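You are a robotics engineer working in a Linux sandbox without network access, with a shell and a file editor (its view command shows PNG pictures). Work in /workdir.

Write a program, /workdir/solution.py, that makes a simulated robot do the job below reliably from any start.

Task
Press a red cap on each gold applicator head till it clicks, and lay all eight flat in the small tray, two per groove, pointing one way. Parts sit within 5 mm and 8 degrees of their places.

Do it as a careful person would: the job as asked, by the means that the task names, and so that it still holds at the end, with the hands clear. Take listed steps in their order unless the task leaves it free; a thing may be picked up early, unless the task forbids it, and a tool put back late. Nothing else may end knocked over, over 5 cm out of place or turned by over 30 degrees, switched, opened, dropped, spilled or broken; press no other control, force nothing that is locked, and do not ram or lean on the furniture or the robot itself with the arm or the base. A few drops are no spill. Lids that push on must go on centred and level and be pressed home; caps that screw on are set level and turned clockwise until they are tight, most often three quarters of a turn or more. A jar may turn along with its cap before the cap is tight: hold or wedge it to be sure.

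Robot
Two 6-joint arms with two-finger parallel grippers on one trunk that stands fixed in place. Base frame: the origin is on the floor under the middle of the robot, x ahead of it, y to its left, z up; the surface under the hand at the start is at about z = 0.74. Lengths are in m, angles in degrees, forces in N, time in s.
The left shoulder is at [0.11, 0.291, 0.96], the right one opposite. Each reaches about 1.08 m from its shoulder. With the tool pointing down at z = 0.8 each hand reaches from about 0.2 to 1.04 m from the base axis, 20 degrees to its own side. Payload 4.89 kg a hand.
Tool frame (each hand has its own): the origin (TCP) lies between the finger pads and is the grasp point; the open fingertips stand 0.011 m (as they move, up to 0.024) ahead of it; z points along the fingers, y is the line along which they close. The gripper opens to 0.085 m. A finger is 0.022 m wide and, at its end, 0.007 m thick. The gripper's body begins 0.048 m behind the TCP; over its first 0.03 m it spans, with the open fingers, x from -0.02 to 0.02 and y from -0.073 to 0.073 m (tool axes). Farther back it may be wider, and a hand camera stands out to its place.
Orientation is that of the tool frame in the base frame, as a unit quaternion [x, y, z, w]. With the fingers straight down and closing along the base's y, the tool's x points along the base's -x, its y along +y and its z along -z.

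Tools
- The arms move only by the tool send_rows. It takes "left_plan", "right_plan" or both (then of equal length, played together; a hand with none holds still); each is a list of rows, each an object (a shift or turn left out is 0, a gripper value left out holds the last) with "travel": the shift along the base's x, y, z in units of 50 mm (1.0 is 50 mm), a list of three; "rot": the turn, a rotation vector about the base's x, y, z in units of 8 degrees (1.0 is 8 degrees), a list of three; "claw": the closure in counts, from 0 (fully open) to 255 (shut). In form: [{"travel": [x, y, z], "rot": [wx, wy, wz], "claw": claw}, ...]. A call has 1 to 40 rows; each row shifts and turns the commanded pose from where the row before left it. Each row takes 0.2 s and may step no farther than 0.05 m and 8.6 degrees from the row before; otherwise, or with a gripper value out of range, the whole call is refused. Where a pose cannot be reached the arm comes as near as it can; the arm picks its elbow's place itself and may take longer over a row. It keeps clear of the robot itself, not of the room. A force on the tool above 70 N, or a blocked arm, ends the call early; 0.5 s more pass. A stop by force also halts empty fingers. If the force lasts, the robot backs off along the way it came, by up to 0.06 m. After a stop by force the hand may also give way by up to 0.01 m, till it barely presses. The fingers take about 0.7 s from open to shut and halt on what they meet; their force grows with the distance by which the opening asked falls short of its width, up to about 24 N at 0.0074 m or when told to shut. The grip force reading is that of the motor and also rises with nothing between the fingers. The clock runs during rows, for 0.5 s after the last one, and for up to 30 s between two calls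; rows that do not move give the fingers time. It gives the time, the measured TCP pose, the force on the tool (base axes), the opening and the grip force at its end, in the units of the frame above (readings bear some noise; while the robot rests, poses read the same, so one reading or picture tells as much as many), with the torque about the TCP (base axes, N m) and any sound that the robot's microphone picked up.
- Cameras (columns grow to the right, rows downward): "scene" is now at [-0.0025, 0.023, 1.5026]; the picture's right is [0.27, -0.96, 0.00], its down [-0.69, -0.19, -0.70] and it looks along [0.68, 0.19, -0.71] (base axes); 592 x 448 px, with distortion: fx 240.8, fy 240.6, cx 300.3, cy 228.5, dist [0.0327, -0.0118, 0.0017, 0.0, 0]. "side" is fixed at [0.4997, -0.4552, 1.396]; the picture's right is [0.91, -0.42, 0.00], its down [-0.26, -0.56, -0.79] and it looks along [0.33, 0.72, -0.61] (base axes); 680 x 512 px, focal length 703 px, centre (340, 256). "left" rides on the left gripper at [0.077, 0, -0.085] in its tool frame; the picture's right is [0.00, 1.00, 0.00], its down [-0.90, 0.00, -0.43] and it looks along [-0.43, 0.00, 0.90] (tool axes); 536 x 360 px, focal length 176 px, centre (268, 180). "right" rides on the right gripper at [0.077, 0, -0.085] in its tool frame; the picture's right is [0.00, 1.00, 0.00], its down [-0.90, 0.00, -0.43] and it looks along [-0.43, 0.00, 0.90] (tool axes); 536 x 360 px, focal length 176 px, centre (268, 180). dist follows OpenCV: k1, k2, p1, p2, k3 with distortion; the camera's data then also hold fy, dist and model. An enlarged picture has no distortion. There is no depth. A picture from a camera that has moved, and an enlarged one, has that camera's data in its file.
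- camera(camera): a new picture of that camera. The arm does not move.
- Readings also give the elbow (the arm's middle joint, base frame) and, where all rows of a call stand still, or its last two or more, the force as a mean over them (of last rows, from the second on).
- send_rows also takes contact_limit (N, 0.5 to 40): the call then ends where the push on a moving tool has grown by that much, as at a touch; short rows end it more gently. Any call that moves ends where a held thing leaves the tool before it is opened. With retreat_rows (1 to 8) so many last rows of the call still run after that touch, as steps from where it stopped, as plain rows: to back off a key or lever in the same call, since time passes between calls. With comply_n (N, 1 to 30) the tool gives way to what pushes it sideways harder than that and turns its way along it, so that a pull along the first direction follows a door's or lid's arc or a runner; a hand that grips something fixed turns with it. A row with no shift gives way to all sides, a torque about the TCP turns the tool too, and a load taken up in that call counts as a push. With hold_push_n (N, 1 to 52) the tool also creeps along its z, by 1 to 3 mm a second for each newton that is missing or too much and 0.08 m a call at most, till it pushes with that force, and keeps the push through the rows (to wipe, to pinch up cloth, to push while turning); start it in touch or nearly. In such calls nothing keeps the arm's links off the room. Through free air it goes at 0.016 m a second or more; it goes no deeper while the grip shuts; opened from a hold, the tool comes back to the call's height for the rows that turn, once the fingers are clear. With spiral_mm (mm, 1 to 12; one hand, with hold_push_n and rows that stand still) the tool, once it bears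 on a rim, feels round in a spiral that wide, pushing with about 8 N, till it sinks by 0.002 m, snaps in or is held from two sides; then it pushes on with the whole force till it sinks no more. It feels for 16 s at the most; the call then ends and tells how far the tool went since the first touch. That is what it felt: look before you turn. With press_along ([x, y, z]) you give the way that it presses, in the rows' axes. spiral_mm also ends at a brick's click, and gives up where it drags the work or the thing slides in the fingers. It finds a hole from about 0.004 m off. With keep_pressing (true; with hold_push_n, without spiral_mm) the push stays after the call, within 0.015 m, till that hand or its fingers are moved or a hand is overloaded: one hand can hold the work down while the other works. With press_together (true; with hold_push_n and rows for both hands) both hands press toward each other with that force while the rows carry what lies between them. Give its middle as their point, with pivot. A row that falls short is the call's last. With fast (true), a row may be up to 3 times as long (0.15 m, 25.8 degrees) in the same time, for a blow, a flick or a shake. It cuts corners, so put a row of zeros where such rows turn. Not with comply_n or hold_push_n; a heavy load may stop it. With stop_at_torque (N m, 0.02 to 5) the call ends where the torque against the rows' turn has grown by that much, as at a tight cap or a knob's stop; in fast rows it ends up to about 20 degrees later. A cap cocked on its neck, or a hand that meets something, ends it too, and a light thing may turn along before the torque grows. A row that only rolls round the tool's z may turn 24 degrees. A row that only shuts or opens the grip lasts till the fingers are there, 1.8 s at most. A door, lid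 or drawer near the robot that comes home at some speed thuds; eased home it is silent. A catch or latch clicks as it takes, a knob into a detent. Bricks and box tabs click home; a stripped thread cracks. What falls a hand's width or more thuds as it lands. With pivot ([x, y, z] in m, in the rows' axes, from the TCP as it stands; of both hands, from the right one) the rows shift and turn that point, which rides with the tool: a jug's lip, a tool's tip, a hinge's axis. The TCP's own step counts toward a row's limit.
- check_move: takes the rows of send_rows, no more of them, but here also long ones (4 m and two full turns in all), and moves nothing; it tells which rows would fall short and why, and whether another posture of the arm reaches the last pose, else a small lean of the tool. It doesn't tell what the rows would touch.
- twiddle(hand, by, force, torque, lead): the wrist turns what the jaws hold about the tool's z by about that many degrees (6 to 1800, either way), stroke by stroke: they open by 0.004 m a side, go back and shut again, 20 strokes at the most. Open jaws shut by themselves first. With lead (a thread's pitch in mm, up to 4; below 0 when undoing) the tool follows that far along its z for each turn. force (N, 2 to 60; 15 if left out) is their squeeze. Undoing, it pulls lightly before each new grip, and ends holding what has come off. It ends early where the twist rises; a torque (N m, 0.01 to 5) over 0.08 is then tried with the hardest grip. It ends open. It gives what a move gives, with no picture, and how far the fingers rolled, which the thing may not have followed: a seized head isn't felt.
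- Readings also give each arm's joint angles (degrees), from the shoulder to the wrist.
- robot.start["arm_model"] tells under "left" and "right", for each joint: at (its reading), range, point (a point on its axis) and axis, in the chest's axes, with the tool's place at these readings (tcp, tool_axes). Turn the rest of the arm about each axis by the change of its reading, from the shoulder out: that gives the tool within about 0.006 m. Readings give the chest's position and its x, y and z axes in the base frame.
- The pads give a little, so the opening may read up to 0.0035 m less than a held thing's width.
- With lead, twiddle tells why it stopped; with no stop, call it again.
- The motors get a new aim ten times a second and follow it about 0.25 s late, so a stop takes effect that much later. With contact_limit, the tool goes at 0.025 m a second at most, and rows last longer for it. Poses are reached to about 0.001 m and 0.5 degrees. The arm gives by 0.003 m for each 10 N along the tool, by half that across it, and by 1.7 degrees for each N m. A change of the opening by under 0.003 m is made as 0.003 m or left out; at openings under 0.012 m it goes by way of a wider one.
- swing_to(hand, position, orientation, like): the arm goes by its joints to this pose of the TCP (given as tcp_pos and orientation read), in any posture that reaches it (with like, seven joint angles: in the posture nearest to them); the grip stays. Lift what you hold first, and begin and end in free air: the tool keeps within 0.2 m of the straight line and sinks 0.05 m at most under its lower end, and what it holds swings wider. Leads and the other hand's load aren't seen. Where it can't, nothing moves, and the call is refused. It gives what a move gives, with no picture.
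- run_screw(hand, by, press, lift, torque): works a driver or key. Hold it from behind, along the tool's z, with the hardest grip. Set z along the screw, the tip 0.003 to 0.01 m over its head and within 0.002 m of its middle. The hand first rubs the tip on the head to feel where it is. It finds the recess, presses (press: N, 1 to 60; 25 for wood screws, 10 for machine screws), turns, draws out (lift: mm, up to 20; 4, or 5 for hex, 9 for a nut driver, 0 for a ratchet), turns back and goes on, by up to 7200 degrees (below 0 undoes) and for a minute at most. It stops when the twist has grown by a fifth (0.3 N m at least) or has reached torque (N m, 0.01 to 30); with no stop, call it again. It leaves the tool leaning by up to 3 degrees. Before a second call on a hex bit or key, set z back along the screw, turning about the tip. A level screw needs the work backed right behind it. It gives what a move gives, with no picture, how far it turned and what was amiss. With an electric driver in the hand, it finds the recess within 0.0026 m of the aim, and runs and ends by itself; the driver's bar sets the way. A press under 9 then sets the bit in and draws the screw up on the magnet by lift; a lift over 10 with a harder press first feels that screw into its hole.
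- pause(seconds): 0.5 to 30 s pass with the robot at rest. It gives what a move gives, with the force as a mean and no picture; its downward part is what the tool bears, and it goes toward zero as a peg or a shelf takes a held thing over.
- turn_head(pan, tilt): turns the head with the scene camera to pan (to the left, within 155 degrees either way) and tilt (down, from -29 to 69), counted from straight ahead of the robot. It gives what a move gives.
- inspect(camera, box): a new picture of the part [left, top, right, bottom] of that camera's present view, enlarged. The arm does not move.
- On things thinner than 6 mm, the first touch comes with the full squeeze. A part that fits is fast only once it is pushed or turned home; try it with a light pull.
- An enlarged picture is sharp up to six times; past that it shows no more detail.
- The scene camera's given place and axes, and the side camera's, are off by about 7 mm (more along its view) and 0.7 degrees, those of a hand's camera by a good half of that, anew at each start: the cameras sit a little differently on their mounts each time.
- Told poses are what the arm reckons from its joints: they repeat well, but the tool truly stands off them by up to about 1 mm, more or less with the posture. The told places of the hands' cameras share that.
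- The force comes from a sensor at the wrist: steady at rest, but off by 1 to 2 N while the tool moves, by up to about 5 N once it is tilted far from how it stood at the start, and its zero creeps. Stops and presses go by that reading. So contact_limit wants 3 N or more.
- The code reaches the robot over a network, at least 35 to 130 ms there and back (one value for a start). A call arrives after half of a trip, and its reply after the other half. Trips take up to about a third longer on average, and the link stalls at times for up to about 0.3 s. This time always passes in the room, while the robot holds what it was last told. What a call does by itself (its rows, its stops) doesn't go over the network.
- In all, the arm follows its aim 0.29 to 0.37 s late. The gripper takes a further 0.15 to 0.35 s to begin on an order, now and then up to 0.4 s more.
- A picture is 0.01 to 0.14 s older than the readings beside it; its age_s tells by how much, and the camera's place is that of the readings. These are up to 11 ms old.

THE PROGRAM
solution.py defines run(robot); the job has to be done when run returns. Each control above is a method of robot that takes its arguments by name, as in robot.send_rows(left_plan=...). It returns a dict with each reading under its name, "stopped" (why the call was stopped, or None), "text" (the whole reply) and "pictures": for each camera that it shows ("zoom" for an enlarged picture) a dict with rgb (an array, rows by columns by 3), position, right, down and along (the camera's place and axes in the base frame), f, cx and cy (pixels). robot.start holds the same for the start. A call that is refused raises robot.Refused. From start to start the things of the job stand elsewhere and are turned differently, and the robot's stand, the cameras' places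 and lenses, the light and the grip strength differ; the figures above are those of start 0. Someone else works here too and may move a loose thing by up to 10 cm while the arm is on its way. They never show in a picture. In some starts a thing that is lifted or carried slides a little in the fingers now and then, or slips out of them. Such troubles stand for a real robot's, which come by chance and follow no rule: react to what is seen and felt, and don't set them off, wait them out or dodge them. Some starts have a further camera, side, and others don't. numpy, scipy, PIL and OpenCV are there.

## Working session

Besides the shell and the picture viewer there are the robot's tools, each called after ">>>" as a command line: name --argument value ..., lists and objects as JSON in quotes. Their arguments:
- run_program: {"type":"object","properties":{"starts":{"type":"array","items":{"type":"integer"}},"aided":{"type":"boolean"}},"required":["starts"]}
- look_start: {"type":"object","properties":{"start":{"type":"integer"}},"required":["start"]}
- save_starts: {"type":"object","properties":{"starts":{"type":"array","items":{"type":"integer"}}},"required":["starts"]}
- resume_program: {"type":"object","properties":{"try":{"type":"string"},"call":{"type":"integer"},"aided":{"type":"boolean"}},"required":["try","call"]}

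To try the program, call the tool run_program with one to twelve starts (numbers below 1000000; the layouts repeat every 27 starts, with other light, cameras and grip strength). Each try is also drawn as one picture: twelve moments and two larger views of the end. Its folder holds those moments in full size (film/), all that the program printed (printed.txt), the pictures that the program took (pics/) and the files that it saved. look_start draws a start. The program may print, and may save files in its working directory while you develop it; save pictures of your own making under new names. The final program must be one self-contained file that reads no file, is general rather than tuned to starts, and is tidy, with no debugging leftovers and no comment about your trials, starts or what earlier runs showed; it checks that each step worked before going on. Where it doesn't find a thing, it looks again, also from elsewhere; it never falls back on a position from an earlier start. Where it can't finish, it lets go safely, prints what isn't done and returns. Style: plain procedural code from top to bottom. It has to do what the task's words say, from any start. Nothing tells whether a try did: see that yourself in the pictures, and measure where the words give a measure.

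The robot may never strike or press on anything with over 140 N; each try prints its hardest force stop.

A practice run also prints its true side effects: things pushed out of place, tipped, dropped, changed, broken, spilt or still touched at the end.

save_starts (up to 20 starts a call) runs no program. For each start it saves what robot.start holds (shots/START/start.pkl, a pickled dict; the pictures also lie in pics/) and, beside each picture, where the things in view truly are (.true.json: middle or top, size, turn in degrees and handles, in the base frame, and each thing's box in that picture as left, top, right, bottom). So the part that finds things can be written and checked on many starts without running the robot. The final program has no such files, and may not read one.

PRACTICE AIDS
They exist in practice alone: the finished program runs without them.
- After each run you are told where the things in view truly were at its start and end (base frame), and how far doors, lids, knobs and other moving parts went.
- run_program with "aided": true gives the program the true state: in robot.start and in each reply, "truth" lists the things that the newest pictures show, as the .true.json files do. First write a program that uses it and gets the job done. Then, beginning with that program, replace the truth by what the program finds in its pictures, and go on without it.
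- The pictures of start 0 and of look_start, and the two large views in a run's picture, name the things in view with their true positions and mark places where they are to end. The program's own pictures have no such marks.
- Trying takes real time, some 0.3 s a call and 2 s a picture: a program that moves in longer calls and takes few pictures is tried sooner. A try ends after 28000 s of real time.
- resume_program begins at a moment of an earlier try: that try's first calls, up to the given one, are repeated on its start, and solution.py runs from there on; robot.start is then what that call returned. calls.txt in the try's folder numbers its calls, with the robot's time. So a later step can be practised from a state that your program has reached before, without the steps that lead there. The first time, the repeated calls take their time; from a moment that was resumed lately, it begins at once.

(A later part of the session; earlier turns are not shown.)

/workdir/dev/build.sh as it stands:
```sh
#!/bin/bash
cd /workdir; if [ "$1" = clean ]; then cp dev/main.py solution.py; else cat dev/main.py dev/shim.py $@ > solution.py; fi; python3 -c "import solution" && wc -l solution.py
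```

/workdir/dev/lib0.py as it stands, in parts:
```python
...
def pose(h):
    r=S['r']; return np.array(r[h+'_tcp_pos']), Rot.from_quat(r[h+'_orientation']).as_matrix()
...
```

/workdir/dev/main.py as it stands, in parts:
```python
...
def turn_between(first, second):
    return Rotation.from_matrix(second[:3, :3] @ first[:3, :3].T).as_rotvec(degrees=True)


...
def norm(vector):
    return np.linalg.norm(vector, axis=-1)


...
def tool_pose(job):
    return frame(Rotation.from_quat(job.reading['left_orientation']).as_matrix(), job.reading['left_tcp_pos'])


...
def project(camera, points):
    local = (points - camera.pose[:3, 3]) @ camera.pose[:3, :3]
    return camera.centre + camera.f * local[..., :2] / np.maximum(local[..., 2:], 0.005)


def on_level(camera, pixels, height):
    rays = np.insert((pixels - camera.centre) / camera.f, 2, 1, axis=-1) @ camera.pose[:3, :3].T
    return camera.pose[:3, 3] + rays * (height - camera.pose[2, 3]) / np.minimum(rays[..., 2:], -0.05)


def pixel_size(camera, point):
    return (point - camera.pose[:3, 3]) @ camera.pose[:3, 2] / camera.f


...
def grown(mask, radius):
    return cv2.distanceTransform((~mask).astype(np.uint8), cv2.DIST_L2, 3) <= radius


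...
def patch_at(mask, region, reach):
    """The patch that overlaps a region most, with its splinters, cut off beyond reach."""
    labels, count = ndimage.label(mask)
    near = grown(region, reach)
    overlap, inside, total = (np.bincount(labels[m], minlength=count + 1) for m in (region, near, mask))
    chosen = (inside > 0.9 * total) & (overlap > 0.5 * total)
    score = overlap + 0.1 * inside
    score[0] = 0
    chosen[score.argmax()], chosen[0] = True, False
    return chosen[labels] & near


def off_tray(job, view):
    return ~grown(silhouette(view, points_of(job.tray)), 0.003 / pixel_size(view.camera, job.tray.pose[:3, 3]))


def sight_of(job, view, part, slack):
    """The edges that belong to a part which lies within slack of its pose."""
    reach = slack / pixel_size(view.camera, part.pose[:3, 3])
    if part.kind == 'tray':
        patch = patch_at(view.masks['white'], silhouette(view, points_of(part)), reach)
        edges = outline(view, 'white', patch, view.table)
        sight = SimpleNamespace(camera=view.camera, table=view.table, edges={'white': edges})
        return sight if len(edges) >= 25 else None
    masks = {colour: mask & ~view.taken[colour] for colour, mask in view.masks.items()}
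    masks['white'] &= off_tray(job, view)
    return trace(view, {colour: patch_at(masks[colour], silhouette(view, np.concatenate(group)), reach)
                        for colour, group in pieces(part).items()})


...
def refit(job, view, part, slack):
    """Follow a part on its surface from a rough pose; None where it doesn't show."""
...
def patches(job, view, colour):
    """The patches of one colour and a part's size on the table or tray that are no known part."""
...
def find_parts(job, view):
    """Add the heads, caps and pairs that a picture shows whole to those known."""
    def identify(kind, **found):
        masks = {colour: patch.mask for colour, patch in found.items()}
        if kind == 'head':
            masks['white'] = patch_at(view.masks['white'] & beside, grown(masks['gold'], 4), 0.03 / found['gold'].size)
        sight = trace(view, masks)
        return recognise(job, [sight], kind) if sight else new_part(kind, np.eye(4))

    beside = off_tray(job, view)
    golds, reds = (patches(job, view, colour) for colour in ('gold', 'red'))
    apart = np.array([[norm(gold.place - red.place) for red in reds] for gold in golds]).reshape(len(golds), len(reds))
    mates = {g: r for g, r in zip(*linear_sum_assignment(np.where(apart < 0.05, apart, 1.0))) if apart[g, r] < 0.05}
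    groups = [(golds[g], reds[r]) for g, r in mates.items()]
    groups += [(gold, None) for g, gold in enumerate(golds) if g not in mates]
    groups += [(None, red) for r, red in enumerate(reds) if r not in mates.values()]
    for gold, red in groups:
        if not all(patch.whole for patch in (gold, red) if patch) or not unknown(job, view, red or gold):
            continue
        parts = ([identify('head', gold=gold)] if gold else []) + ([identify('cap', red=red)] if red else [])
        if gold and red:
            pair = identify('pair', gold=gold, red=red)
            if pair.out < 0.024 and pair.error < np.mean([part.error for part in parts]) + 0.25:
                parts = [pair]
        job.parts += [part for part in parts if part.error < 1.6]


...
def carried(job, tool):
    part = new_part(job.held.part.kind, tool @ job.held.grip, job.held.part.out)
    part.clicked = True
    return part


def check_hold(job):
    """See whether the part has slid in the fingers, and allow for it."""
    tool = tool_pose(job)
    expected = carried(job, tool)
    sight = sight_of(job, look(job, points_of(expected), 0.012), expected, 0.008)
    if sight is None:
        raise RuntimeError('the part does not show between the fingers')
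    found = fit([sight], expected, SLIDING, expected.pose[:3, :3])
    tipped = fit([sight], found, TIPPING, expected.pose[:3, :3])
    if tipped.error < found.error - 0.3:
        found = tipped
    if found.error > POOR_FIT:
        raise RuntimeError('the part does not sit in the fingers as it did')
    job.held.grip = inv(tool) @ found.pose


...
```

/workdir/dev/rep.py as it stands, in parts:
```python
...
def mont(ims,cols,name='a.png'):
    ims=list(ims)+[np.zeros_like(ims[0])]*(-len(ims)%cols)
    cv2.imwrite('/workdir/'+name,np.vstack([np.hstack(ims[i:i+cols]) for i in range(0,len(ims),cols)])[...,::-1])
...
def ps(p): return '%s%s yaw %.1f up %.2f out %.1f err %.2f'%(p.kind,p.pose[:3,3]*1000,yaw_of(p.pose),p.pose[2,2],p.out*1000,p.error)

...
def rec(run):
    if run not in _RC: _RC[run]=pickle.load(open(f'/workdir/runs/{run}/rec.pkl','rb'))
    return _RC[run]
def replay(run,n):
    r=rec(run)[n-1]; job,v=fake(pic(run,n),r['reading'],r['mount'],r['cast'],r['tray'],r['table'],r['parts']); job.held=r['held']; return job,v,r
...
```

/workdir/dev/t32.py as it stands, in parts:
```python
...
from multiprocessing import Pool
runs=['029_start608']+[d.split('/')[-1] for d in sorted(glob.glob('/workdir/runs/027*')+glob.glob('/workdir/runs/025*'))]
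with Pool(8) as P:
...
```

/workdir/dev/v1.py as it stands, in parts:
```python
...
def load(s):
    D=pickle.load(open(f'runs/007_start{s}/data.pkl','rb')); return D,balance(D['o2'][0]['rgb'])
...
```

>>> run_program --starts '[608,635,662,519]' --aided true

```text
start 608: the program ran to its end; ended at 715 s after 354 calls; force stops 0; side effects: none; picture: runs/032_start608/film.png
truly, at the start (base frame, m): small grooved tray middle [0.605, 0.266, 0.747], turned -84.0 degrees; gold applicator head middle [0.703, 0.502, 0.747], turned 115.0 degrees; gold applicator head middle [0.607, 0.087, 0.747], turned 151.0 degrees; gold applicator head middle [0.773, 0.341, 0.747], turned -61.0 degrees; gold applicator head middle [0.512, 0.129, 0.747], turned 128.0 degrees; gold applicator head middle [0.686, 0.407, 0.747], turned 44.0 degrees; gold applicator head middle [0.582, 0.433, 0.747], turned 13.0 degrees; gold applicator head middle [0.831, 0.253, 0.747], turned -151.0 degrees; gold applicator head middle [0.77, 0.105, 0.747], turned -155.0 degrees; red cap middle [0.683, 0.302, 0.752], turned 6.0 degrees; red cap middle [0.689, 0.248, 0.752], turned 6.0 degrees; red cap middle [0.629, 0.296, 0.752], turned 6.0 degrees; red cap middle [0.635, 0.239, 0.752], turned 6.0 degrees; red cap middle [0.575, 0.291, 0.752], turned 6.0 degrees; red cap middle [0.581, 0.236, 0.752], turned 6.0 degrees; red cap middle [0.522, 0.284, 0.752], turned 6.0 degrees
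truly, at the end (base frame, m): small grooved tray middle [0.605, 0.269, 0.747], turned -84.0 degrees; gold applicator head middle [0.58, 0.243, 0.752], turned 6.0 degrees; gold applicator head middle [0.628, 0.302, 0.752], turned 6.0 degrees; gold applicator head middle [0.526, 0.237, 0.752], turned 6.0 degrees; gold applicator head middle [0.574, 0.296, 0.752], turned 6.0 degrees; gold applicator head middle [0.688, 0.254, 0.752], turned 6.0 degrees; gold applicator head middle [0.634, 0.248, 0.752], turned 6.0 degrees; gold applicator head middle [0.521, 0.29, 0.752], turned 6.0 degrees; gold applicator head middle [0.682, 0.306, 0.752], turned 6.0 degrees; red cap middle [0.688, 0.247, 0.752], turned 6.0 degrees; red cap middle [0.683, 0.299, 0.752], turned 6.0 degrees; red cap middle [0.635, 0.241, 0.752], turned 6.0 degrees; red cap middle [0.629, 0.295, 0.752], turned 6.0 degrees; red cap middle [0.581, 0.236, 0.752], turned 6.0 degrees; red cap middle [0.575, 0.289, 0.752], turned 6.0 degrees; red cap middle [0.527, 0.23, 0.752], turned 6.0 degrees
All eight heads are capped and lie in the tray.

start 635: the program ran to its end; ended at 745 s after 354 calls; force stops 0; side effects: none; picture: runs/032_start635/film.png
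truly, at the start (base frame, m): small grooved tray middle [0.605, 0.266, 0.747], turned -84.0 degrees; gold applicator head middle [0.703, 0.502, 0.747], turned 115.0 degrees; gold applicator head middle [0.607, 0.087, 0.747], turned 151.0 degrees; gold applicator head middle [0.773, 0.341, 0.747], turned -61.0 degrees; gold applicator head middle [0.512, 0.129, 0.747], turned 128.0 degrees; gold applicator head middle [0.686, 0.407, 0.747], turned 44.0 degrees; gold applicator head middle [0.582, 0.433, 0.747], turned 13.0 degrees; gold applicator head middle [0.831, 0.253, 0.747], turned -151.0 degrees; gold applicator head middle [0.77, 0.105, 0.747], turned -155.0 degrees; red cap middle [0.683, 0.302, 0.752], turned 6.0 degrees; red cap middle [0.689, 0.248, 0.752], turned 6.0 degrees; red cap middle [0.629, 0.296, 0.752], turned 6.0 degrees; red cap middle [0.635, 0.239, 0.752], turned 6.0 degrees; red cap middle [0.575, 0.291, 0.752], turned 6.0 degrees; red cap middle [0.581, 0.236, 0.752], turned 6.0 degrees; red cap middle [0.522, 0.284, 0.752], turned 6.0 degrees
truly, at the end (base frame, m): small grooved tray middle [0.606, 0.265, 0.747], turned -84.0 degrees; gold applicator head middle [0.581, 0.239, 0.752], turned 6.0 degrees; gold applicator head middle [0.629, 0.297, 0.752], turned 6.0 degrees; gold applicator head middle [0.527, 0.233, 0.752], turned 6.0 degrees; gold applicator head middle [0.576, 0.292, 0.752], turned 6.0 degrees; gold applicator head middle [0.688, 0.25, 0.752], turned 6.0 degrees; gold applicator head middle [0.635, 0.245, 0.752], turned 6.0 degrees; gold applicator head middle [0.522, 0.287, 0.752], turned 6.0 degrees; gold applicator head middle [0.683, 0.303, 0.752], turned 6.0 degrees; red cap middle [0.689, 0.243, 0.752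], turned 6.0 degrees; red cap middle [0.684, 0.296, 0.752], turned 6.0 degrees; red cap middle [0.635, 0.238, 0.752], turned 6.0 degrees; red cap middle [0.63, 0.29, 0.752], turned 6.0 degrees; red cap middle [0.582, 0.232, 0.752], turned 6.0 degrees; red cap middle [0.576, 0.285, 0.752], turned 6.0 degrees; red cap middle [0.528, 0.226, 0.752], turned 6.0 degrees
All eight heads are capped and lie in the tray.

start 662: the program ran to its end; ended at 717 s after 350 calls; force stops 0; side effects: none; picture: runs/032_start662/film.png
truly, at the start (base frame, m): small grooved tray middle [0.605, 0.266, 0.747], turned -84.0 degrees; gold applicator head middle [0.703, 0.502, 0.747], turned 115.0 degrees; gold applicator head middle [0.607, 0.087, 0.747], turned 151.0 degrees; gold applicator head middle [0.773, 0.341, 0.747], turned -61.0 degrees; gold applicator head middle [0.512, 0.129, 0.747], turned 128.0 degrees; gold applicator head middle [0.686, 0.407, 0.747], turned 44.0 degrees; gold applicator head middle [0.582, 0.433, 0.747], turned 13.0 degrees; gold applicator head middle [0.831, 0.253, 0.747], turned -151.0 degrees; gold applicator head middle [0.77, 0.105, 0.747], turned -155.0 degrees; red cap middle [0.683, 0.302, 0.752], turned 6.0 degrees; red cap middle [0.689, 0.248, 0.752], turned 6.0 degrees; red cap middle [0.629, 0.296, 0.752], turned 6.0 degrees; red cap middle [0.635, 0.239, 0.752], turned 6.0 degrees; red cap middle [0.575, 0.291, 0.752], turned 6.0 degrees; red cap middle [0.581, 0.236, 0.752], turned 6.0 degrees; red cap middle [0.522, 0.284, 0.752], turned 6.0 degrees
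truly, at the end (base frame, m): small grooved tray middle [0.605, 0.269, 0.747], turned -84.0 degrees; gold applicator head middle [0.58, 0.243, 0.752], turned 6.0 degrees; gold applicator head middle [0.629, 0.301, 0.752], turned 6.0 degrees; gold applicator head middle [0.527, 0.238, 0.752], turned 6.0 degrees; gold applicator head middle [0.575, 0.294, 0.752], turned 6.0 degrees; gold applicator head middle [0.688, 0.253, 0.752], turned 6.0 degrees; gold applicator head middle [0.634, 0.248, 0.752], turned 6.0 degrees; gold applicator head middle [0.521, 0.291, 0.752], turned 6.0 degrees; gold applicator head middle [0.682, 0.307, 0.752], turned 6.0 degrees; red cap middle [0.689, 0.246, 0.752], turned 6.0 degrees; red cap middle [0.683, 0.3, 0.752], turned 6.0 degrees; red cap middle [0.635, 0.241, 0.752], turned 6.0 degrees; red cap middle [0.629, 0.294, 0.752], turned 6.0 degrees; red cap middle [0.581, 0.236, 0.752], turned 6.0 degrees; red cap middle [0.576, 0.287, 0.752], turned 6.0 degrees; red cap middle [0.527, 0.231, 0.752], turned 6.0 degrees
All eight heads are capped and lie in the tray.

start 519: the program ran to its end; ended at 694 s after 346 calls; force stops 0; side effects: none; picture: runs/032_start519/film.png
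truly, at the start (base frame, m): small grooved tray middle [0.846, 0.23, 0.747], turned -90.0 degrees; gold applicator head middle [0.825, 0.426, 0.747], turned -33.0 degrees; gold applicator head middle [0.907, 0.394, 0.747], turned -36.0 degrees; gold applicator head middle [0.781, 0.492, 0.747], turned 66.0 degrees; gold applicator head middle [0.7, 0.083, 0.747], turned 83.0 degrees; gold applicator head middle [0.688, 0.343, 0.747], turned 135.0 degrees; gold applicator head middle [0.787, 0.084, 0.747], turned 143.0 degrees; gold applicator head middle [0.945, 0.049, 0.747], turned -84.0 degrees; gold applicator head middle [0.803, 0.019, 0.747], turned -80.0 degrees; red cap middle [0.927, 0.257, 0.752], turned 0.0 degrees; red cap middle [0.927, 0.203, 0.752], turned 0.0 degrees; red cap middle [0.873, 0.258, 0.752], turned 0.0 degrees; red cap middle [0.873, 0.2, 0.752], turned 0.0 degrees; red cap middle [0.819, 0.259, 0.752], turned 0.0 degrees; red cap middle [0.819, 0.202, 0.752], turned 0.0 degrees; red cap middle [0.765, 0.257, 0.752], turned 0.0 degrees
truly, at the end (base frame, m): small grooved tray middle [0.845, 0.228, 0.747], turned -90.0 degrees; gold applicator head middle [0.926, 0.258, 0.752], turned 0.0 degrees; gold applicator head middle [0.926, 0.204, 0.752], turned 0.0 degrees; gold applicator head middle [0.872, 0.258, 0.752], turned 0.0 degrees; gold applicator head middle [0.764, 0.256, 0.752], turned 0.0 degrees; gold applicator head middle [0.872, 0.205, 0.752], turned 0.0 degrees; gold applicator head middle [0.818, 0.257, 0.752], turned 0.0 degrees; gold applicator head middle [0.764, 0.204, 0.752], turned 0.0 degrees; gold applicator head middle [0.818, 0.204, 0.752], turned 0.0 degrees; red cap middle [0.926, 0.197, 0.752],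 turned 0.0 degrees; red cap middle [0.926, 0.251, 0.752], turned 0.0 degrees; red cap middle [0.872, 0.198, 0.752], turned 0.0 degrees; red cap middle [0.872, 0.251, 0.752], turned 0.0 degrees; red cap middle [0.818, 0.197, 0.752], turned 0.0 degrees; red cap middle [0.818, 0.25, 0.752], turned 0.0 degrees; red cap middle [0.764, 0.197, 0.752], turned 0.0 degrees
All eight heads are capped and lie in the tray.
```

```bash
cd /workdir && for s in 608 635 662 519; do echo == $s; grep -E -A7 "MOVE_ASIDE head|!!" runs/032_start$s/log.txt | cut -c1-190 | head -30; done; cat dev/faults.py dev/faults2.py
```

```text
== 608
  75.2 p023 MOVE_ASIDE head[830.2 252.6 746.3] yaw 119.2 up 0.99 out 0.0 err 0.16 table
  80.1 p024   examine head[830.3 252.9 746.3] yaw 119.3 up 0.99 out 0.0 err 0.10 table moved [0.1 0.2 0. ] 0.1   TRUE-est [0.7 0.1 0.7] dyaw -0.3 tilt 99 (est 99)
  80.1 p024   grasp cost 16.3 open 52.5 lean [-13.1  -7.3] roll -46 room 0 q7 -46.9
  84.0 p024    descend missing 0.0 err [0.2 0.1 0. ] F [0.8, 0.1, 0.2]
  85.9 p024    gap asked 25.5 got 32.5 force 16.7
  93.6 p024    descend missing 1.6 err [ 0.2 -0.1  1.6] F [0.7, 0.2, 3.8]
  94.9 p024    gap asked 44.5 got 44.5 force 0.0
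  94.9 p024   put head[700.  120.  746.3] yaw 104.2 up 0.99 out 0.0 err 0.10
== 635
  76.2 p023 MOVE_ASIDE head[829.  253.6 747.2] yaw 119.1 up 0.99 out 0.0 err 0.11 table
  79.0 p024   examine head[831.  253.3 747.2] yaw 119.3 up 0.99 out 0.0 err 0.08 table moved [ 2.  -0.2  0. ] 0.1   TRUE-est [ 0.  -0.3 -0.2] dyaw -0.3 tilt 99 (est 99)
  79.0 p024   grasp cost 23.1 open 52.5 lean [-15.6 -13.1] roll -47 room 1 q7 -46.6
  83.0 p024    descend missing -0.3 err [-0.5  0.2 -0.3] F [0.0, -0.9, 0.4]
  85.3 p024    gap asked 25.5 got 31.9 force 16.1
  92.8 p024    descend missing 1.8 err [-0.  -0.5  1.8] F [0.1, -1.0, 0.9]
  94.2 p024    gap asked 43.9 got 44.1 force 0.0
  94.2 p024   put head[700.  120.  747.2] yaw 104.3 up 0.99 out 0.0 err 0.08
== 662
  74.1 p021 MOVE_ASIDE head[830.8 252.2 746.9] yaw 118.9 up 0.99 out 0.0 err 0.14 table
  76.0 p022   examine head[830.7 253.2 746.9] yaw 119.1 up 0.99 out 0.0 err 0.14 table moved [-0.1  1.   0. ] 0.2   TRUE-est [ 0.3 -0.2  0.1] dyaw -0.1 tilt 99 (est 99)
  76.0 p022   grasp cost 15.1 open 45.0 lean [-11.2 -10.7] roll 119 room 1 q7 118.3
  79.8 p022    descend missing 0.4 err [-0.4 -0.6  0.4] F [0.3, 0.0, 0.9]
  81.6 p022    gap asked 25.5 got 31.4 force 17.6
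  89.0 p022    descend missing 1.6 err [0.3 0.2 1.6] F [0.3, -0.2, 1.3]
  90.3 p022    gap asked 43.4 got 43.2 force 0.0
  90.3 p022   put head[700.  120.  746.9] yaw 89.2 up 0.99 out 0.0 err 0.14
== 519

# ======== practice faults ========
_R=[None]; _F=dict(drop=0,move=0,tray=0,slide=0)
_MAX=dict(drop=4,move=2,tray=1,slide=2)
def _rng(job):
    if _R[0] is None: _R[0]=np.random.default_rng(int(job.robot.start['pictures']['left']['rgb'].sum()))
    return _R[0]
def _roll(job,k,p):
    if _F[k]<_MAX[k] and _rng(job).random()<p:
        _F[k]+=1; return True
_send0=send
def send(job,rows,**o):
    if job.held and not o and len(rows)>4 and _roll(job,'drop',0.16):
        n=int(_rng(job).integers(1,len(rows)))
        _send0(job,rows[:n])
        _log('FAULT drop',job.held.part.kind,'at',carried(job,tool_pose(job)).pose[:3,3]*1000,'over tray' if over_tray(job,tool_pose(job)[:3,3],0.015) else '')
        job.reading=job.robot.send_rows(left_plan=[{'claw':claw_for(finger_gap(job)+0.008)}])
        job.reading=job.robot.send_rows(left_plan=[{},{},{'claw':claw_for(job.held.asked)},{},{},{},{}])
        if finger_gap(job)<job.held.asked+0.001: return _send0(job,[{}])
        _log('   (caught again)')
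        return _send0(job,rows[n:])
    return _send0(job,rows,**o)
def _jolt(job,p,lo,hi,yaw):
    r=_rng(job); a=r.uniform(0,2*np.pi); d=r.uniform(lo,hi)
    M=shift(d*np.cos(a),d*np.sin(a))@shift(*p[:3,3])@turn(z=r.uniform(-yaw,yaw))@shift(*-p[:3,3])
    return M,d
_approach0=approach
def approach(job,part,purpose,then=()):
    if state_of(job,part)=='table' and _roll(job,'move',0.07):
        M,d=_jolt(job,part.pose,0.005,0.1,40)
        old=part.pose; part.pose=M@old
        if state_of(job,part)=='table' and room(job,pointing_down(part.pose[:3,3]+(0,0,0.02),0))>0: _log('FAULT move',part.kind,'by %.0f'%(d*1000))
        else: part.pose=old; _F['move']-=1
    return _approach0(job,part,purpose,then)
_next0=next_step
def next_step(job):
    if _roll(job,'tray',0.04):
        M,d=_jolt(job,job.tray.pose,0.01,0.1,15)
        for p in job.parts:
            if over_tray(job,p.pose[:3,3]): p.pose=M@p.pose
        job.tray.pose=M@job.tray.pose
        _log('FAULT tray by %.0f'%(d*1000))
    return _next0(job)
_take0=take
def take(job,part,grasp,tol):
    _take0(job,part,grasp,tol)
    if _roll(job,'slide',0.08):
        r=_rng(job); x=r.uniform(-0.007,0.007); z=r.uniform(-0.002,0.002); a=r.uniform(-8,8)
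        job.held.grip=shift(x,0,z)@turn(y=a)@job.held.grip
        _log('FAULT slide',part.kind,'%.1f %.1f %.1f'%(x*1000,z*1000,a))

# ======== practice faults: drops over the tray ========
_R=[None]; _D=[0]
def _rng(job):
    if _R[0] is None: _R[0]=np.random.default_rng(int(job.robot.start['pictures']['left']['rgb'].sum()))
    return _R[0]
_take0=take
def take(job,part,grasp,tol):
    _take0(job,part,grasp,tol)
    r=_rng(job)
    if _D[0]<5 and r.random()<(0.1 if part.kind=='head' else 0.3):
        _D[0]+=1
        for _ in range(20):
            p=job.tray.pose@shift(r.uniform(-0.08,0.08),r.uniform(-0.05,0.05))@turn(z=r.choice([90,-90,r.uniform(0,360)])+r.normal()*10)@shift(z=0.009)
            goal=raised(job,p@inv(job.held.grip),finger_gap(job),straight_up=True)
            if room(job,goal)>0.01 and goal[2,2]<-0.7: break
        else: return
        travel(job,goal)
        _log('FAULT drop',part.kind,'at',(inv(job.tray.pose)@carried(job,tool_pose(job)).pose)[:3,3]*1000,'yaw %.0f'%yaw_of(inv(job.tray.pose)@p))
        job.reading=job.robot.send_rows(left_plan=[{'claw':claw_for(finger_gap(job)+0.012)},{},{},{},{}])
        job.reading=job.robot.send_rows(left_plan=[{'travel':[0,0,0.5]},{},{},{'claw':claw_for(job.held.asked)},{},{},{},{}])
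        send(job,[{}])
```

```bash
cd /workdir && tail -5 runs/028_start608/calls.txt
```

```text
498 1081.2 s inspect
499 1085.0 s send_rows
500 1085.1 s inspect
501 1085.4 s inspect
502 1086.9 s send_rows
```

>>> resume_program --try "028_start608" --call 502 --aided true

```text
start 608: the program ran to its end; ended at 1087 s after 0 calls; force stops 0; side effects: none; picture: runs/033_start608/film.png
truly, at the start (base frame, m): small grooved tray middle [0.605, 0.266, 0.747], turned -84.0 degrees; gold applicator head middle [0.703, 0.502, 0.747], turned 115.0 degrees; gold applicator head middle [0.607, 0.087, 0.747], turned 151.0 degrees; gold applicator head middle [0.773, 0.341, 0.747], turned -61.0 degrees; gold applicator head middle [0.512, 0.129, 0.747], turned 128.0 degrees; gold applicator head middle [0.686, 0.407, 0.747], turned 44.0 degrees; gold applicator head middle [0.582, 0.433, 0.747], turned 13.0 degrees; gold applicator head middle [0.831, 0.253, 0.747], turned -151.0 degrees; gold applicator head middle [0.77, 0.105, 0.747], turned -155.0 degrees; red cap middle [0.683, 0.302, 0.752], turned 6.0 degrees; red cap middle [0.689, 0.248, 0.752], turned 6.0 degrees; red cap middle [0.629, 0.296, 0.752], turned 6.0 degrees; red cap middle [0.635, 0.239, 0.752], turned 6.0 degrees; red cap middle [0.575, 0.291, 0.752], turned 6.0 degrees; red cap middle [0.581, 0.236, 0.752], turned 6.0 degrees; red cap middle [0.522, 0.284, 0.752], turned 6.0 degrees
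truly, at the end (base frame, m): small grooved tray middle [0.605, 0.269, 0.747], turned -84.0 degrees; gold applicator head middle [0.688, 0.254, 0.752], turned 6.0 degrees; gold applicator head middle [0.629, 0.301, 0.752], turned 6.0 degrees; gold applicator head middle [0.522, 0.29, 0.752], turned 6.0 degrees; gold applicator head middle [0.575, 0.295, 0.752], turned 6.0 degrees; gold applicator head middle [0.58, 0.243, 0.752], turned 6.0 degrees; gold applicator head middle [0.634, 0.249, 0.752], turned 6.0 degrees; gold applicator head middle [0.844, 0.28, 0.747], turned -172.0 degrees; gold applicator head middle [0.683, 0.307, 0.752], turned 6.0 degrees; red cap middle [0.689, 0.247, 0.752], turned 6.0 degrees; red cap middle [0.683, 0.3, 0.752], turned 6.0 degrees; red cap middle [0.635, 0.242, 0.752], turned 6.0 degrees; red cap middle [0.63, 0.294, 0.752], turned 6.0 degrees; red cap middle [0.581, 0.236, 0.752], turned 6.0 degrees; red cap middle [0.576, 0.288, 0.752], turned 6.0 degrees; red cap middle [0.568, 0.408, 0.749], turned 55.0 degrees
Traceback (most recent call last):
  File "solution.py", line 1455, in run
    try: _run(_Proxy(robot))
         ~~~~^^^^^^^^^^^^^^^
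  File "solution.py", line 1331, in run
    job.lens = camera_of(start['pictures']['left'], job.mount)
                         ~~~~~~~~~~~~~~~~~^^^^^^^^
KeyError: 'left'
```

```bash
cd /workdir && python3 - <<'E'
import pickle
st=pickle.load(open('shots/14/start.pkl','rb'))
p=st['arm_model']['left']['point']
open('dev/resume.py','w').write('''

# ======== resume helper ========
class _Res:
    def __init__(s,r):
        s.r=r; x=r.camera(camera='left'); s.start=dict(r.start); s.start['pictures']=x['pictures']
        s.start.setdefault('arm_model',{'left':{'point':[%r]}}); s.start.setdefault('chest position',[0,0,0.96])
    def __getattr__(s,n): return getattr(s.r,n)
_run1=run
def run(robot): _run1(_Res(robot))
'''%(list(map(float,p[0])),))
E
bash dev/build.sh dev/resume.py
```

```text
1469 solution.py
```

>>> resume_program --try "028_start608" --call 502 --aided true

```text
start 608: the program ran to its end; ended at 1255 s after 76 calls; force stops 0; side effects: none; picture: runs/034_start608/film.png
truly, at the start (base frame, m): small grooved tray middle [0.605, 0.266, 0.747], turned -84.0 degrees; gold applicator head middle [0.703, 0.502, 0.747], turned 115.0 degrees; gold applicator head middle [0.607, 0.087, 0.747], turned 151.0 degrees; gold applicator head middle [0.773, 0.341, 0.747], turned -61.0 degrees; gold applicator head middle [0.512, 0.129, 0.747], turned 128.0 degrees; gold applicator head middle [0.686, 0.407, 0.747], turned 44.0 degrees; gold applicator head middle [0.582, 0.433, 0.747], turned 13.0 degrees; gold applicator head middle [0.831, 0.253, 0.747], turned -151.0 degrees; gold applicator head middle [0.77, 0.105, 0.747], turned -155.0 degrees; red cap middle [0.683, 0.302, 0.752], turned 6.0 degrees; red cap middle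 [0.689, 0.248, 0.752], turned 6.0 degrees; red cap middle [0.629, 0.296, 0.752], turned 6.0 degrees; red cap middle [0.635, 0.239, 0.752], turned 6.0 degrees; red cap middle [0.575, 0.291, 0.752], turned 6.0 degrees; red cap middle [0.581, 0.236, 0.752], turned 6.0 degrees; red cap middle [0.522, 0.284, 0.752], turned 6.0 degrees
truly, at the end (base frame, m): small grooved tray middle [0.605, 0.269, 0.747], turned -84.0 degrees; gold applicator head middle [0.688, 0.254, 0.752], turned 6.0 degrees; gold applicator head middle [0.522, 0.29, 0.752], turned 6.0 degrees; gold applicator head middle [0.575, 0.295, 0.752], turned 6.0 degrees; gold applicator head middle [0.58, 0.243, 0.752], turned 6.0 degrees; gold applicator head middle [0.634, 0.249, 0.752], turned 6.0 degrees; gold applicator head middle [0.844, 0.28, 0.747], turned -172.0 degrees; red cap middle [0.689, 0.247, 0.752], turned 6.0 degrees; red cap middle [0.683, 0.3, 0.752], turned 6.0 degrees; red cap middle [0.635, 0.242, 0.752], turned 6.0 degrees; red cap middle [0.63, 0.294, 0.752], turned 6.0 degrees; red cap middle [0.581, 0.236, 0.752], turned 6.0 degrees; red cap middle [0.576, 0.288, 0.752], turned 6.0 degrees; red cap middle [0.568, 0.408, 0.749], turned 55.0 degrees; red cap middle [0.522, 0.282, 0.752], turned 6.0 degrees; leaflet middle [0.972, 0.234, 0.873], turned -90.0 degrees
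truly, parts that move: red sample box left front ear turns from 90 (shut) to 0 (open) degrees: -0 at the start, -0 to -0 on the way, -0 at the end
Not done: 1 of the 8 capped heads are not in their places in the tray.
```

```bash
cd /workdir && cut -c1-200 runs/034_start608/log.txt | tail -70
```

```text
1093.0 p001 seek tray[614.  268.8 740. ] yaw 5.8 up 1.00 out 0.0 err 0.74
1101.5 p001    descend missing 7.7 err [0.4 0.9 7.7] F [0.4, 0.1, 0.7]
1101.5 p001 table 739.7
1125.0 p009 calibrated [0.01, -7.92, -2.03, 0.01, 0.04, 0.1] tray[604.2 269.3 739.7] yaw 5.5 up 1.00 out 0.0 err inf cpu 1.0
1156.3 p015 SURVEY tray[604.3 268.9 739.7] yaw 5.6 up 1.00 out 0.0 err 0.16 wall [ -1.2 100. ] 0.727 {'head': 0, 'cap': 1, 'pair': 7} cpu 22.8
1156.3 p015        pair[579.8 240.5 751.7] yaw -84.5 up 1.00 out 0.0 err 0.13 placed
1156.3 p015        pair[633.6 246.5 751.7] yaw -84.6 up 1.00 out 0.0 err 0.11 placed
1156.3 p015        pair[687.5 251.5 751.7] yaw -84.5 up 1.00 out 0.0 err 0.19 placed
1156.3 p015        pair[521.  287.5 751.7] yaw -84.5 up 1.00 out 0.0 err 0.35 placed
1156.3 p015        pair[574.8 292.7 751.7] yaw -84.6 up 1.00 out 0.0 err 0.26 placed
1156.3 p015        pair[628.6 298.7 751.7] yaw -84.5 up 1.00 out 0.0 err 0.34 placed
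1156.3 p015        pair[682.4 303.6 751.7] yaw -84.4 up 1.00 out 0.0 err 0.23 placed
1156.3 p015        cap[567.3 408.2 748.7] yaw -34.5 up 1.00 out 0.0 err 0.17 table
1167.0 p021 SURVEY tray[604.5 268.9 739.7] yaw 5.5 up 1.00 out 0.0 err 0.18 wall [  0.6 100. ] 0.739 {'head': 0, 'cap': 1, 'pair': 7} cpu 1.8
1167.0 p021        pair[580.  240.8 751.7] yaw -84.5 up 1.00 out 0.0 err 0.11 placed
1167.0 p021        pair[633.8 246.3 751.7] yaw -84.5 up 1.00 out 0.0 err 0.11 placed
1167.0 p021        pair[687.6 251.6 751.7] yaw -84.5 up 1.00 out 0.0 err 0.19 placed
1167.0 p021        pair[521.1 287.5 751.7] yaw -84.4 up 1.00 out 0.0 err 0.30 placed
1167.0 p021        pair[575.  292.2 751.7] yaw -84.5 up 1.00 out 0.1 err 0.17 placed
1167.0 p021        pair[628.8 298.5 751.7] yaw -84.6 up 1.00 out 0.0 err 0.25 placed
1167.0 p021        pair[682.6 303.7 751.7] yaw -84.6 up 1.00 out 0.0 err 0.22 placed
1167.0 p021        cap[567.5 408.2 748.7] yaw -34.6 up 1.00 out 0.0 err 0.16 table
1208.9 p032 SURVEY tray[604.4 269.  739.7] yaw 5.5 up 1.00 out 0.0 err 0.15 wall [ -1.3 100. ] 0.726 {'head': 0, 'cap': 1, 'pair': 7} cpu 24.3
1208.9 p032        pair[579.9 240.8 751.7] yaw -84.5 up 1.00 out 0.0 err 0.13 placed
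1208.9 p032        pair[633.7 246.8 751.7] yaw -84.6 up 1.00 out 0.0 err 0.12 placed
1208.9 p032        pair[687.5 251.9 751.7] yaw -84.4 up 1.00 out 0.0 err 0.17 placed
1208.9 p032        pair[521.1 287.3 751.7] yaw -84.4 up 1.00 out 0.0 err 0.29 placed
1208.9 p032        pair[574.8 293.3 751.7] yaw -84.4 up 1.00 out 0.0 err 0.35 placed
1208.9 p032        pair[628.6 298.8 751.7] yaw -84.4 up 1.00 out 0.0 err 0.31 placed
1208.9 p032        pair[682.4 304.4 751.7] yaw -84.5 up 1.00 out 0.0 err 0.32 placed
1208.9 p032        cap[567.4 408.1 748.7] yaw -34.6 up 1.00 out 0.0 err 0.17 table
1252.8 p043 SURVEY tray[604.5 269.  739.7] yaw 5.6 up 1.00 out 0.0 err 0.16 wall [  0. 100.] 0.732 {'head': 0, 'cap': 1, 'pair': 7} cpu 24.9
1252.8 p043        pair[580.1 240.8 751.7] yaw -84.5 up 1.00 out 0.0 err 0.14 placed
1252.8 p043        pair[633.9 246.4 751.7] yaw -84.5 up 1.00 out 0.0 err 0.11 placed
1252.8 p043        pair[687.6 251.8 751.7] yaw -84.6 up 1.00 out 0.0 err 0.19 placed
1252.8 p043        pair[521.3 287.5 751.7] yaw -84.5 up 1.00 out 0.0 err 0.35 placed
1252.8 p043        pair[575.  292.7 751.7] yaw -84.6 up 1.00 out 0.0 err 0.22 placed
1252.8 p043        pair[628.9 298.1 751.7] yaw -84.5 up 1.00 out 0.0 err 0.19 placed
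1252.8 p043        pair[682.5 304.5 751.7] yaw -84.5 up 1.00 out 0.0 err 0.40 placed
1252.8 p043        cap[567.6 408.3 748.7] yaw -34.6 up 1.00 out 0.0 err 0.18 table
1252.8 p043 real 186 cpu 76
```

```bash
cd /workdir/dev && cat > t34.py <<'E'
from rep import *
run='034_start608'; R=rec(run)
print([(r['n'],r['who']) for r in R[9:32]])
ims=[]
for n in range(10,33):
    job,v,r=replay(run,n)
    px=project(v.camera,np.array([0.844,0.28,0.747]))
    if (px>0).all() and (px<v.camera.size).all():
        job.parts=[p for p in job.parts if p.kind!='head']
        g=[p for p in patches(job,v,'gold') if norm(p.place[:2]-(0.844,0.28))<0.04]
        print(n,r['who'],px,[(p.place,p.whole) for p in g], 'hidden',v.hidden[int(px[1]),int(px[0])])
        w=int(0.06/pixel_size(v.camera,np.array([0.844,0.28,0.747])))
        lab=np.dstack([v.masks['red']*255+v.masks['gold']*200+v.masks['white']*255,v.masks['gold']*160+v.masks['white']*255,v.table*160+v.masks['white']*255]).clip(0,255).astype('u1')
        for im in (v.rgb,lab): ims.append(cv2.resize(cv2.getRectSubPix(im,(2*w,2*w),tuple(map(float,px))),(240,240),interpolation=0))
mont(ims,6)
E
python3 t34.py
```

```text
[(10, 'overlook'), (11, 'survey'), (12, 'survey'), (13, 'survey'), (14, 'overlook'), (15, 'overlook'), (16, 'overlook'), (17, 'survey'), (18, 'survey'), (19, 'survey'), (20, 'overlook'), (21, 'overlook'), (22, 'overlook'), (23, 'survey'), (24, 'survey'), (25, 'survey'), (26, 'overlook'), (27, 'overlook'), (28, 'overlook'), (29, 'overlook'), (30, 'survey'), (31, 'overlook'), (32, 'survey')]
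10 overlook [ 99.53 227.64] [(array([0.84, 0.27, 0.75]), True)] hidden False
12 survey [289.27 245.77] [(array([0.84, 0.26, 0.75]), True)] hidden False
16 overlook [100.99 228.64] [(array([0.84, 0.26, 0.75]), True)] hidden False
18 survey [291.74 245.14] [(array([0.84, 0.26, 0.75]), True)] hidden False
22 overlook [ 99.07 227.32] [(array([0.84, 0.26, 0.75]), True)] hidden False
24 survey [294.12 241.78] [(array([0.84, 0.26, 0.75]), True)] hidden False
29 overlook [192.28 105.05] [(array([0.85, 0.27, 0.75]), True)] hidden False
30 survey [282.82 256.64] [(array([0.85, 0.27, 0.75]), True)] hidden False
31 overlook [213.61 318.66] [(array([0.85, 0.27, 0.75]), True)] hidden False
32 survey [281.15 221.86] [(array([0.85, 0.26, 0.75]), True)] hidden False
```

View /workdir/a.png

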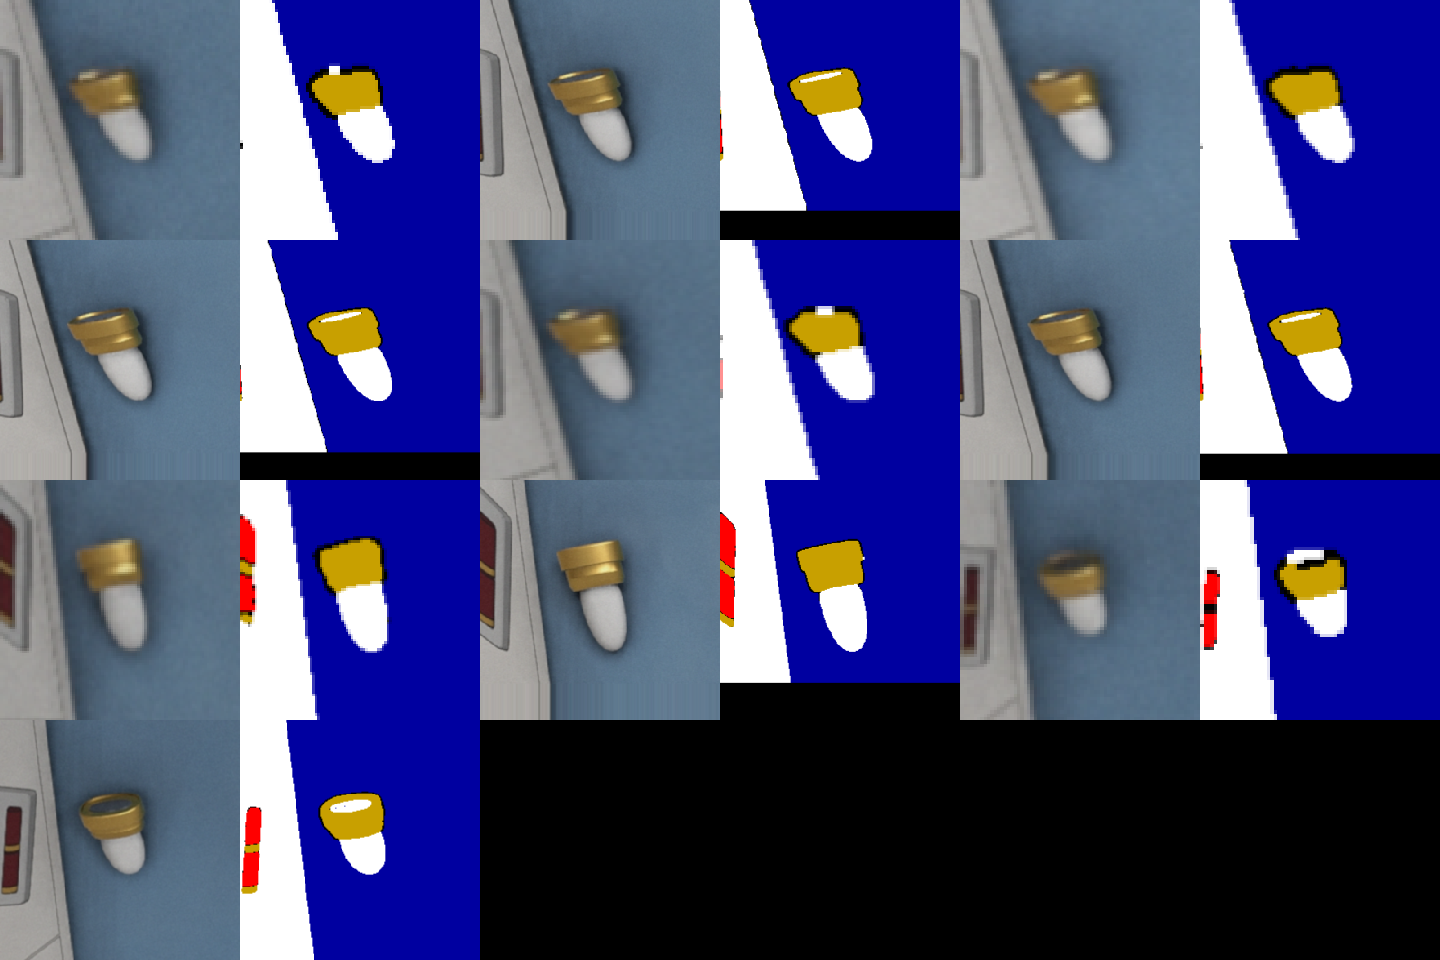

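```bash
cd /workdir/dev && cat > t35.py <<'E'
from rep import *
run='034_start608'
for n in (12,18,24,30,32):
    job,v,r=replay(run,n); job.parts=[p for p in job.parts if p.kind!='head']; k=len(job.parts)
    g=[p for p in patches(job,v,'gold') if norm(p.place[:2]-(0.844,0.28))<0.04][0]
    w=patch_at(main.tip_white(job,v) if hasattr(main,'tip_white') else v.masks['white']&off_tray(job,v),grown(g.mask,4),0.03/g.size)
    find_parts(job,v); print(n,'white area mm2 %.0f at'%(w.sum()*g.size**2*1e6),on_level(v.camera,np.argwhere(w).mean(0)[::-1],.747),[ps(p) for p in job.parts[k:]])
E
python3 t35.py; cp main.py main_032.py; python3 - <<'E'
s=open('main.py').read()
s=s.replace("    score = overlap + 0.1 * inside\n","    score = overlap + 0.1 * inside ** 2 / np.maximum(total, 1)\n")
s=s.replace('''def sight_of(job, view, part, slack):''','''def tip_white(job, view):
    """The white that may be a head's tip: neither the tray nor a card that runs out of the picture."""
    white = view.masks['white'] & off_tray(job, view)
    labels = ndimage.label(white)[0]
    return white & ~np.isin(labels, np.r_[labels[3], labels[-4], labels[:, 3], labels[:, -4]])


def sight_of(job, view, part, slack):''')
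s=s.replace("""    masks = {colour: mask & ~view.taken[colour] for colour, mask in view.masks.items()}
    masks['white'] &= off_tray(job, view)
""","""    masks = dict(view.masks, white=tip_white(job, view))
    masks = {colour: mask & ~view.taken[colour] for colour, mask in masks.items()}
""")
s=s.replace("patch_at(view.masks['white'] & beside, grown(masks['gold'], 4)","patch_at(tip_white(job, view), grown(masks['gold'], 4)")
s=s.replace("    beside = off_tray(job, view)\n","")
open('main.py','w').write(s)
E
python3 t35.py
```

```text
12 white area mm2 1282 at [0.88 0.27 0.75] []
18 white area mm2 1277 at [0.88 0.27 0.75] []
24 white area mm2 1282 at [0.88 0.27 0.75] []
30 white area mm2 1046 at [0.88 0.27 0.75] []
32 white area mm2 1079 at [0.88 0.27 0.75] []
12 white area mm2 502 at [0.84 0.28 0.75] ['head[843.61 279.41 746.52] yaw 98.3 up 0.99 out 0.0 err 0.16']
18 white area mm2 503 at [0.84 0.28 0.75] ['head[843.84 279.33 746.52] yaw 98.2 up 0.99 out 0.0 err 0.16']
24 white area mm2 498 at [0.84 0.28 0.75] ['head[843.73 279.46 746.52] yaw 98.2 up 0.99 out 0.0 err 0.15']
30 white area mm2 568 at [0.84 0.29 0.75] ['head[843.53 279.83 746.52] yaw 98.6 up 0.99 out 0.0 err 0.17']
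32 white area mm2 92 at [0.85 0.26 0.75] ['head[843.84 279.5  746.52] yaw 98.3 up 0.99 out 0.0 err 0.25']
```

```bash
cd /workdir/dev && cat > t36.py <<'E'
from rep import *
import main_032 as old, copy
from multiprocessing import Pool
def one(run):
    out=[]; R=rec(run); cnt=0
    for r in R:
        n=r['n']
        if r['who']=='survey' and n>10:
            job,v,_=replay(run,n); res=[]
            if any(p.kind=='head' for p in job.parts) or True:
                for m in(old,main):
                    j=copy.copy(job); j.parts=list(job.parts); m.find_parts(j,v); res.append(j.parts[len(job.parts):])
                cnt+=1
                if len(res[0])!=len(res[1]) or any(norm(a.pose[:3,3]-b.pose[:3,3])>0.001 or norm(turn_between(a.pose,b.pose))>2 for a,b in zip(*res)):
                    out.append((run,n,'survey',[[ps(p) for p in x] for x in res]))
        elif r['who'] in('examine','check_hold'):
            job,v,_=replay(run,n)
            p=r['subject'] if r['who']=='examine' else carried(job,tool_pose(job))
            if p is None: continue
            a,b=(m.refit(job,v,p,0.012) for m in(old,main)); cnt+=1
            if (a is None)!=(b is None) or (a and (norm(a.pose[:3,3]-b.pose[:3,3])>0.0005 or norm(turn_between(a.pose,b.pose))>1)):
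                out.append((run,n,r['who'],a and ps(a),b and ps(b)))
    return cnt,out
runs=[d.split('/')[-1] for d in sorted(glob.glob('/workdir/runs/027*')+glob.glob('/workdir/runs/032*')+glob.glob('/workdir/runs/031*'))]
with Pool(8) as P:
    tot=0
    for c,o in P.map(one,runs):
        tot+=c
        for x in o: print(x)
print(tot)
E
time python3 t36.py; cd ..; bash dev/build.sh dev/resume.py
```

```text
('027_start531', 57, 'examine', 'head[821.65 451.66 746.62] yaw 130.3 up 0.99 out 0.0 err 8.44', 'head[807.16 437.56 746.62] yaw 139.9 up 0.99 out 0.0 err 0.14')
('027_start535', 47, 'examine', 'head[447.33 294.67 746.62] yaw 92.7 up 0.99 out 0.0 err 9.56', 'head[425.07 288.86 746.62] yaw 113.2 up 0.99 out 0.0 err 6.17')
1906
1475 solution.py
real	8m44.062s
user	16m34.854s
sys	0m2.803s
```

>>> resume_program --try "028_start608" --call 502 --aided true

```text
start 608: the program ran to its end; ended at 1255 s after 75 calls; force stops 0; side effects: none; picture: runs/035_start608/film.png
truly, at the start (base frame, m): small grooved tray middle [0.605, 0.266, 0.747], turned -84.0 degrees; gold applicator head middle [0.703, 0.502, 0.747], turned 115.0 degrees; gold applicator head middle [0.607, 0.087, 0.747], turned 151.0 degrees; gold applicator head middle [0.773, 0.341, 0.747], turned -61.0 degrees; gold applicator head middle [0.512, 0.129, 0.747], turned 128.0 degrees; gold applicator head middle [0.686, 0.407, 0.747], turned 44.0 degrees; gold applicator head middle [0.582, 0.433, 0.747], turned 13.0 degrees; gold applicator head middle [0.831, 0.253, 0.747], turned -151.0 degrees; gold applicator head middle [0.77, 0.105, 0.747], turned -155.0 degrees; red cap middle [0.683, 0.302, 0.752], turned 6.0 degrees; red cap middle [0.689, 0.248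, 0.752], turned 6.0 degrees; red cap middle [0.629, 0.296, 0.752], turned 6.0 degrees; red cap middle [0.635, 0.239, 0.752], turned 6.0 degrees; red cap middle [0.575, 0.291, 0.752], turned 6.0 degrees; red cap middle [0.581, 0.236, 0.752], turned 6.0 degrees; red cap middle [0.522, 0.284, 0.752], turned 6.0 degrees
truly, at the end (base frame, m): small grooved tray middle [0.605, 0.269, 0.747], turned -84.0 degrees; gold applicator head middle [0.688, 0.254, 0.752], turned 6.0 degrees; gold applicator head middle [0.522, 0.29, 0.752], turned 6.0 degrees; gold applicator head middle [0.575, 0.295, 0.752], turned 6.0 degrees; gold applicator head middle [0.58, 0.243, 0.752], turned 6.0 degrees; gold applicator head middle [0.634, 0.249, 0.752], turned 6.0 degrees; gold applicator head middle [0.527, 0.238, 0.752], turned 6.0 degrees; red cap middle [0.689, 0.247, 0.752], turned 6.0 degrees; red cap middle [0.683, 0.3, 0.752], turned 6.0 degrees; red cap middle [0.635, 0.242, 0.752], turned 6.0 degrees; red cap middle [0.63, 0.294, 0.752], turned 6.0 degrees; red cap middle [0.581, 0.236, 0.752], turned 6.0 degrees; red cap middle [0.576, 0.288, 0.752], turned 6.0 degrees; red cap middle [0.527, 0.231, 0.752], turned 6.0 degrees; red cap middle [0.522, 0.282, 0.752], turned 6.0 degrees; blending stick carton middle [0.576, -0.065, 0.75], turned -6.0 degrees
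All eight heads are capped and lie in the tray.
```

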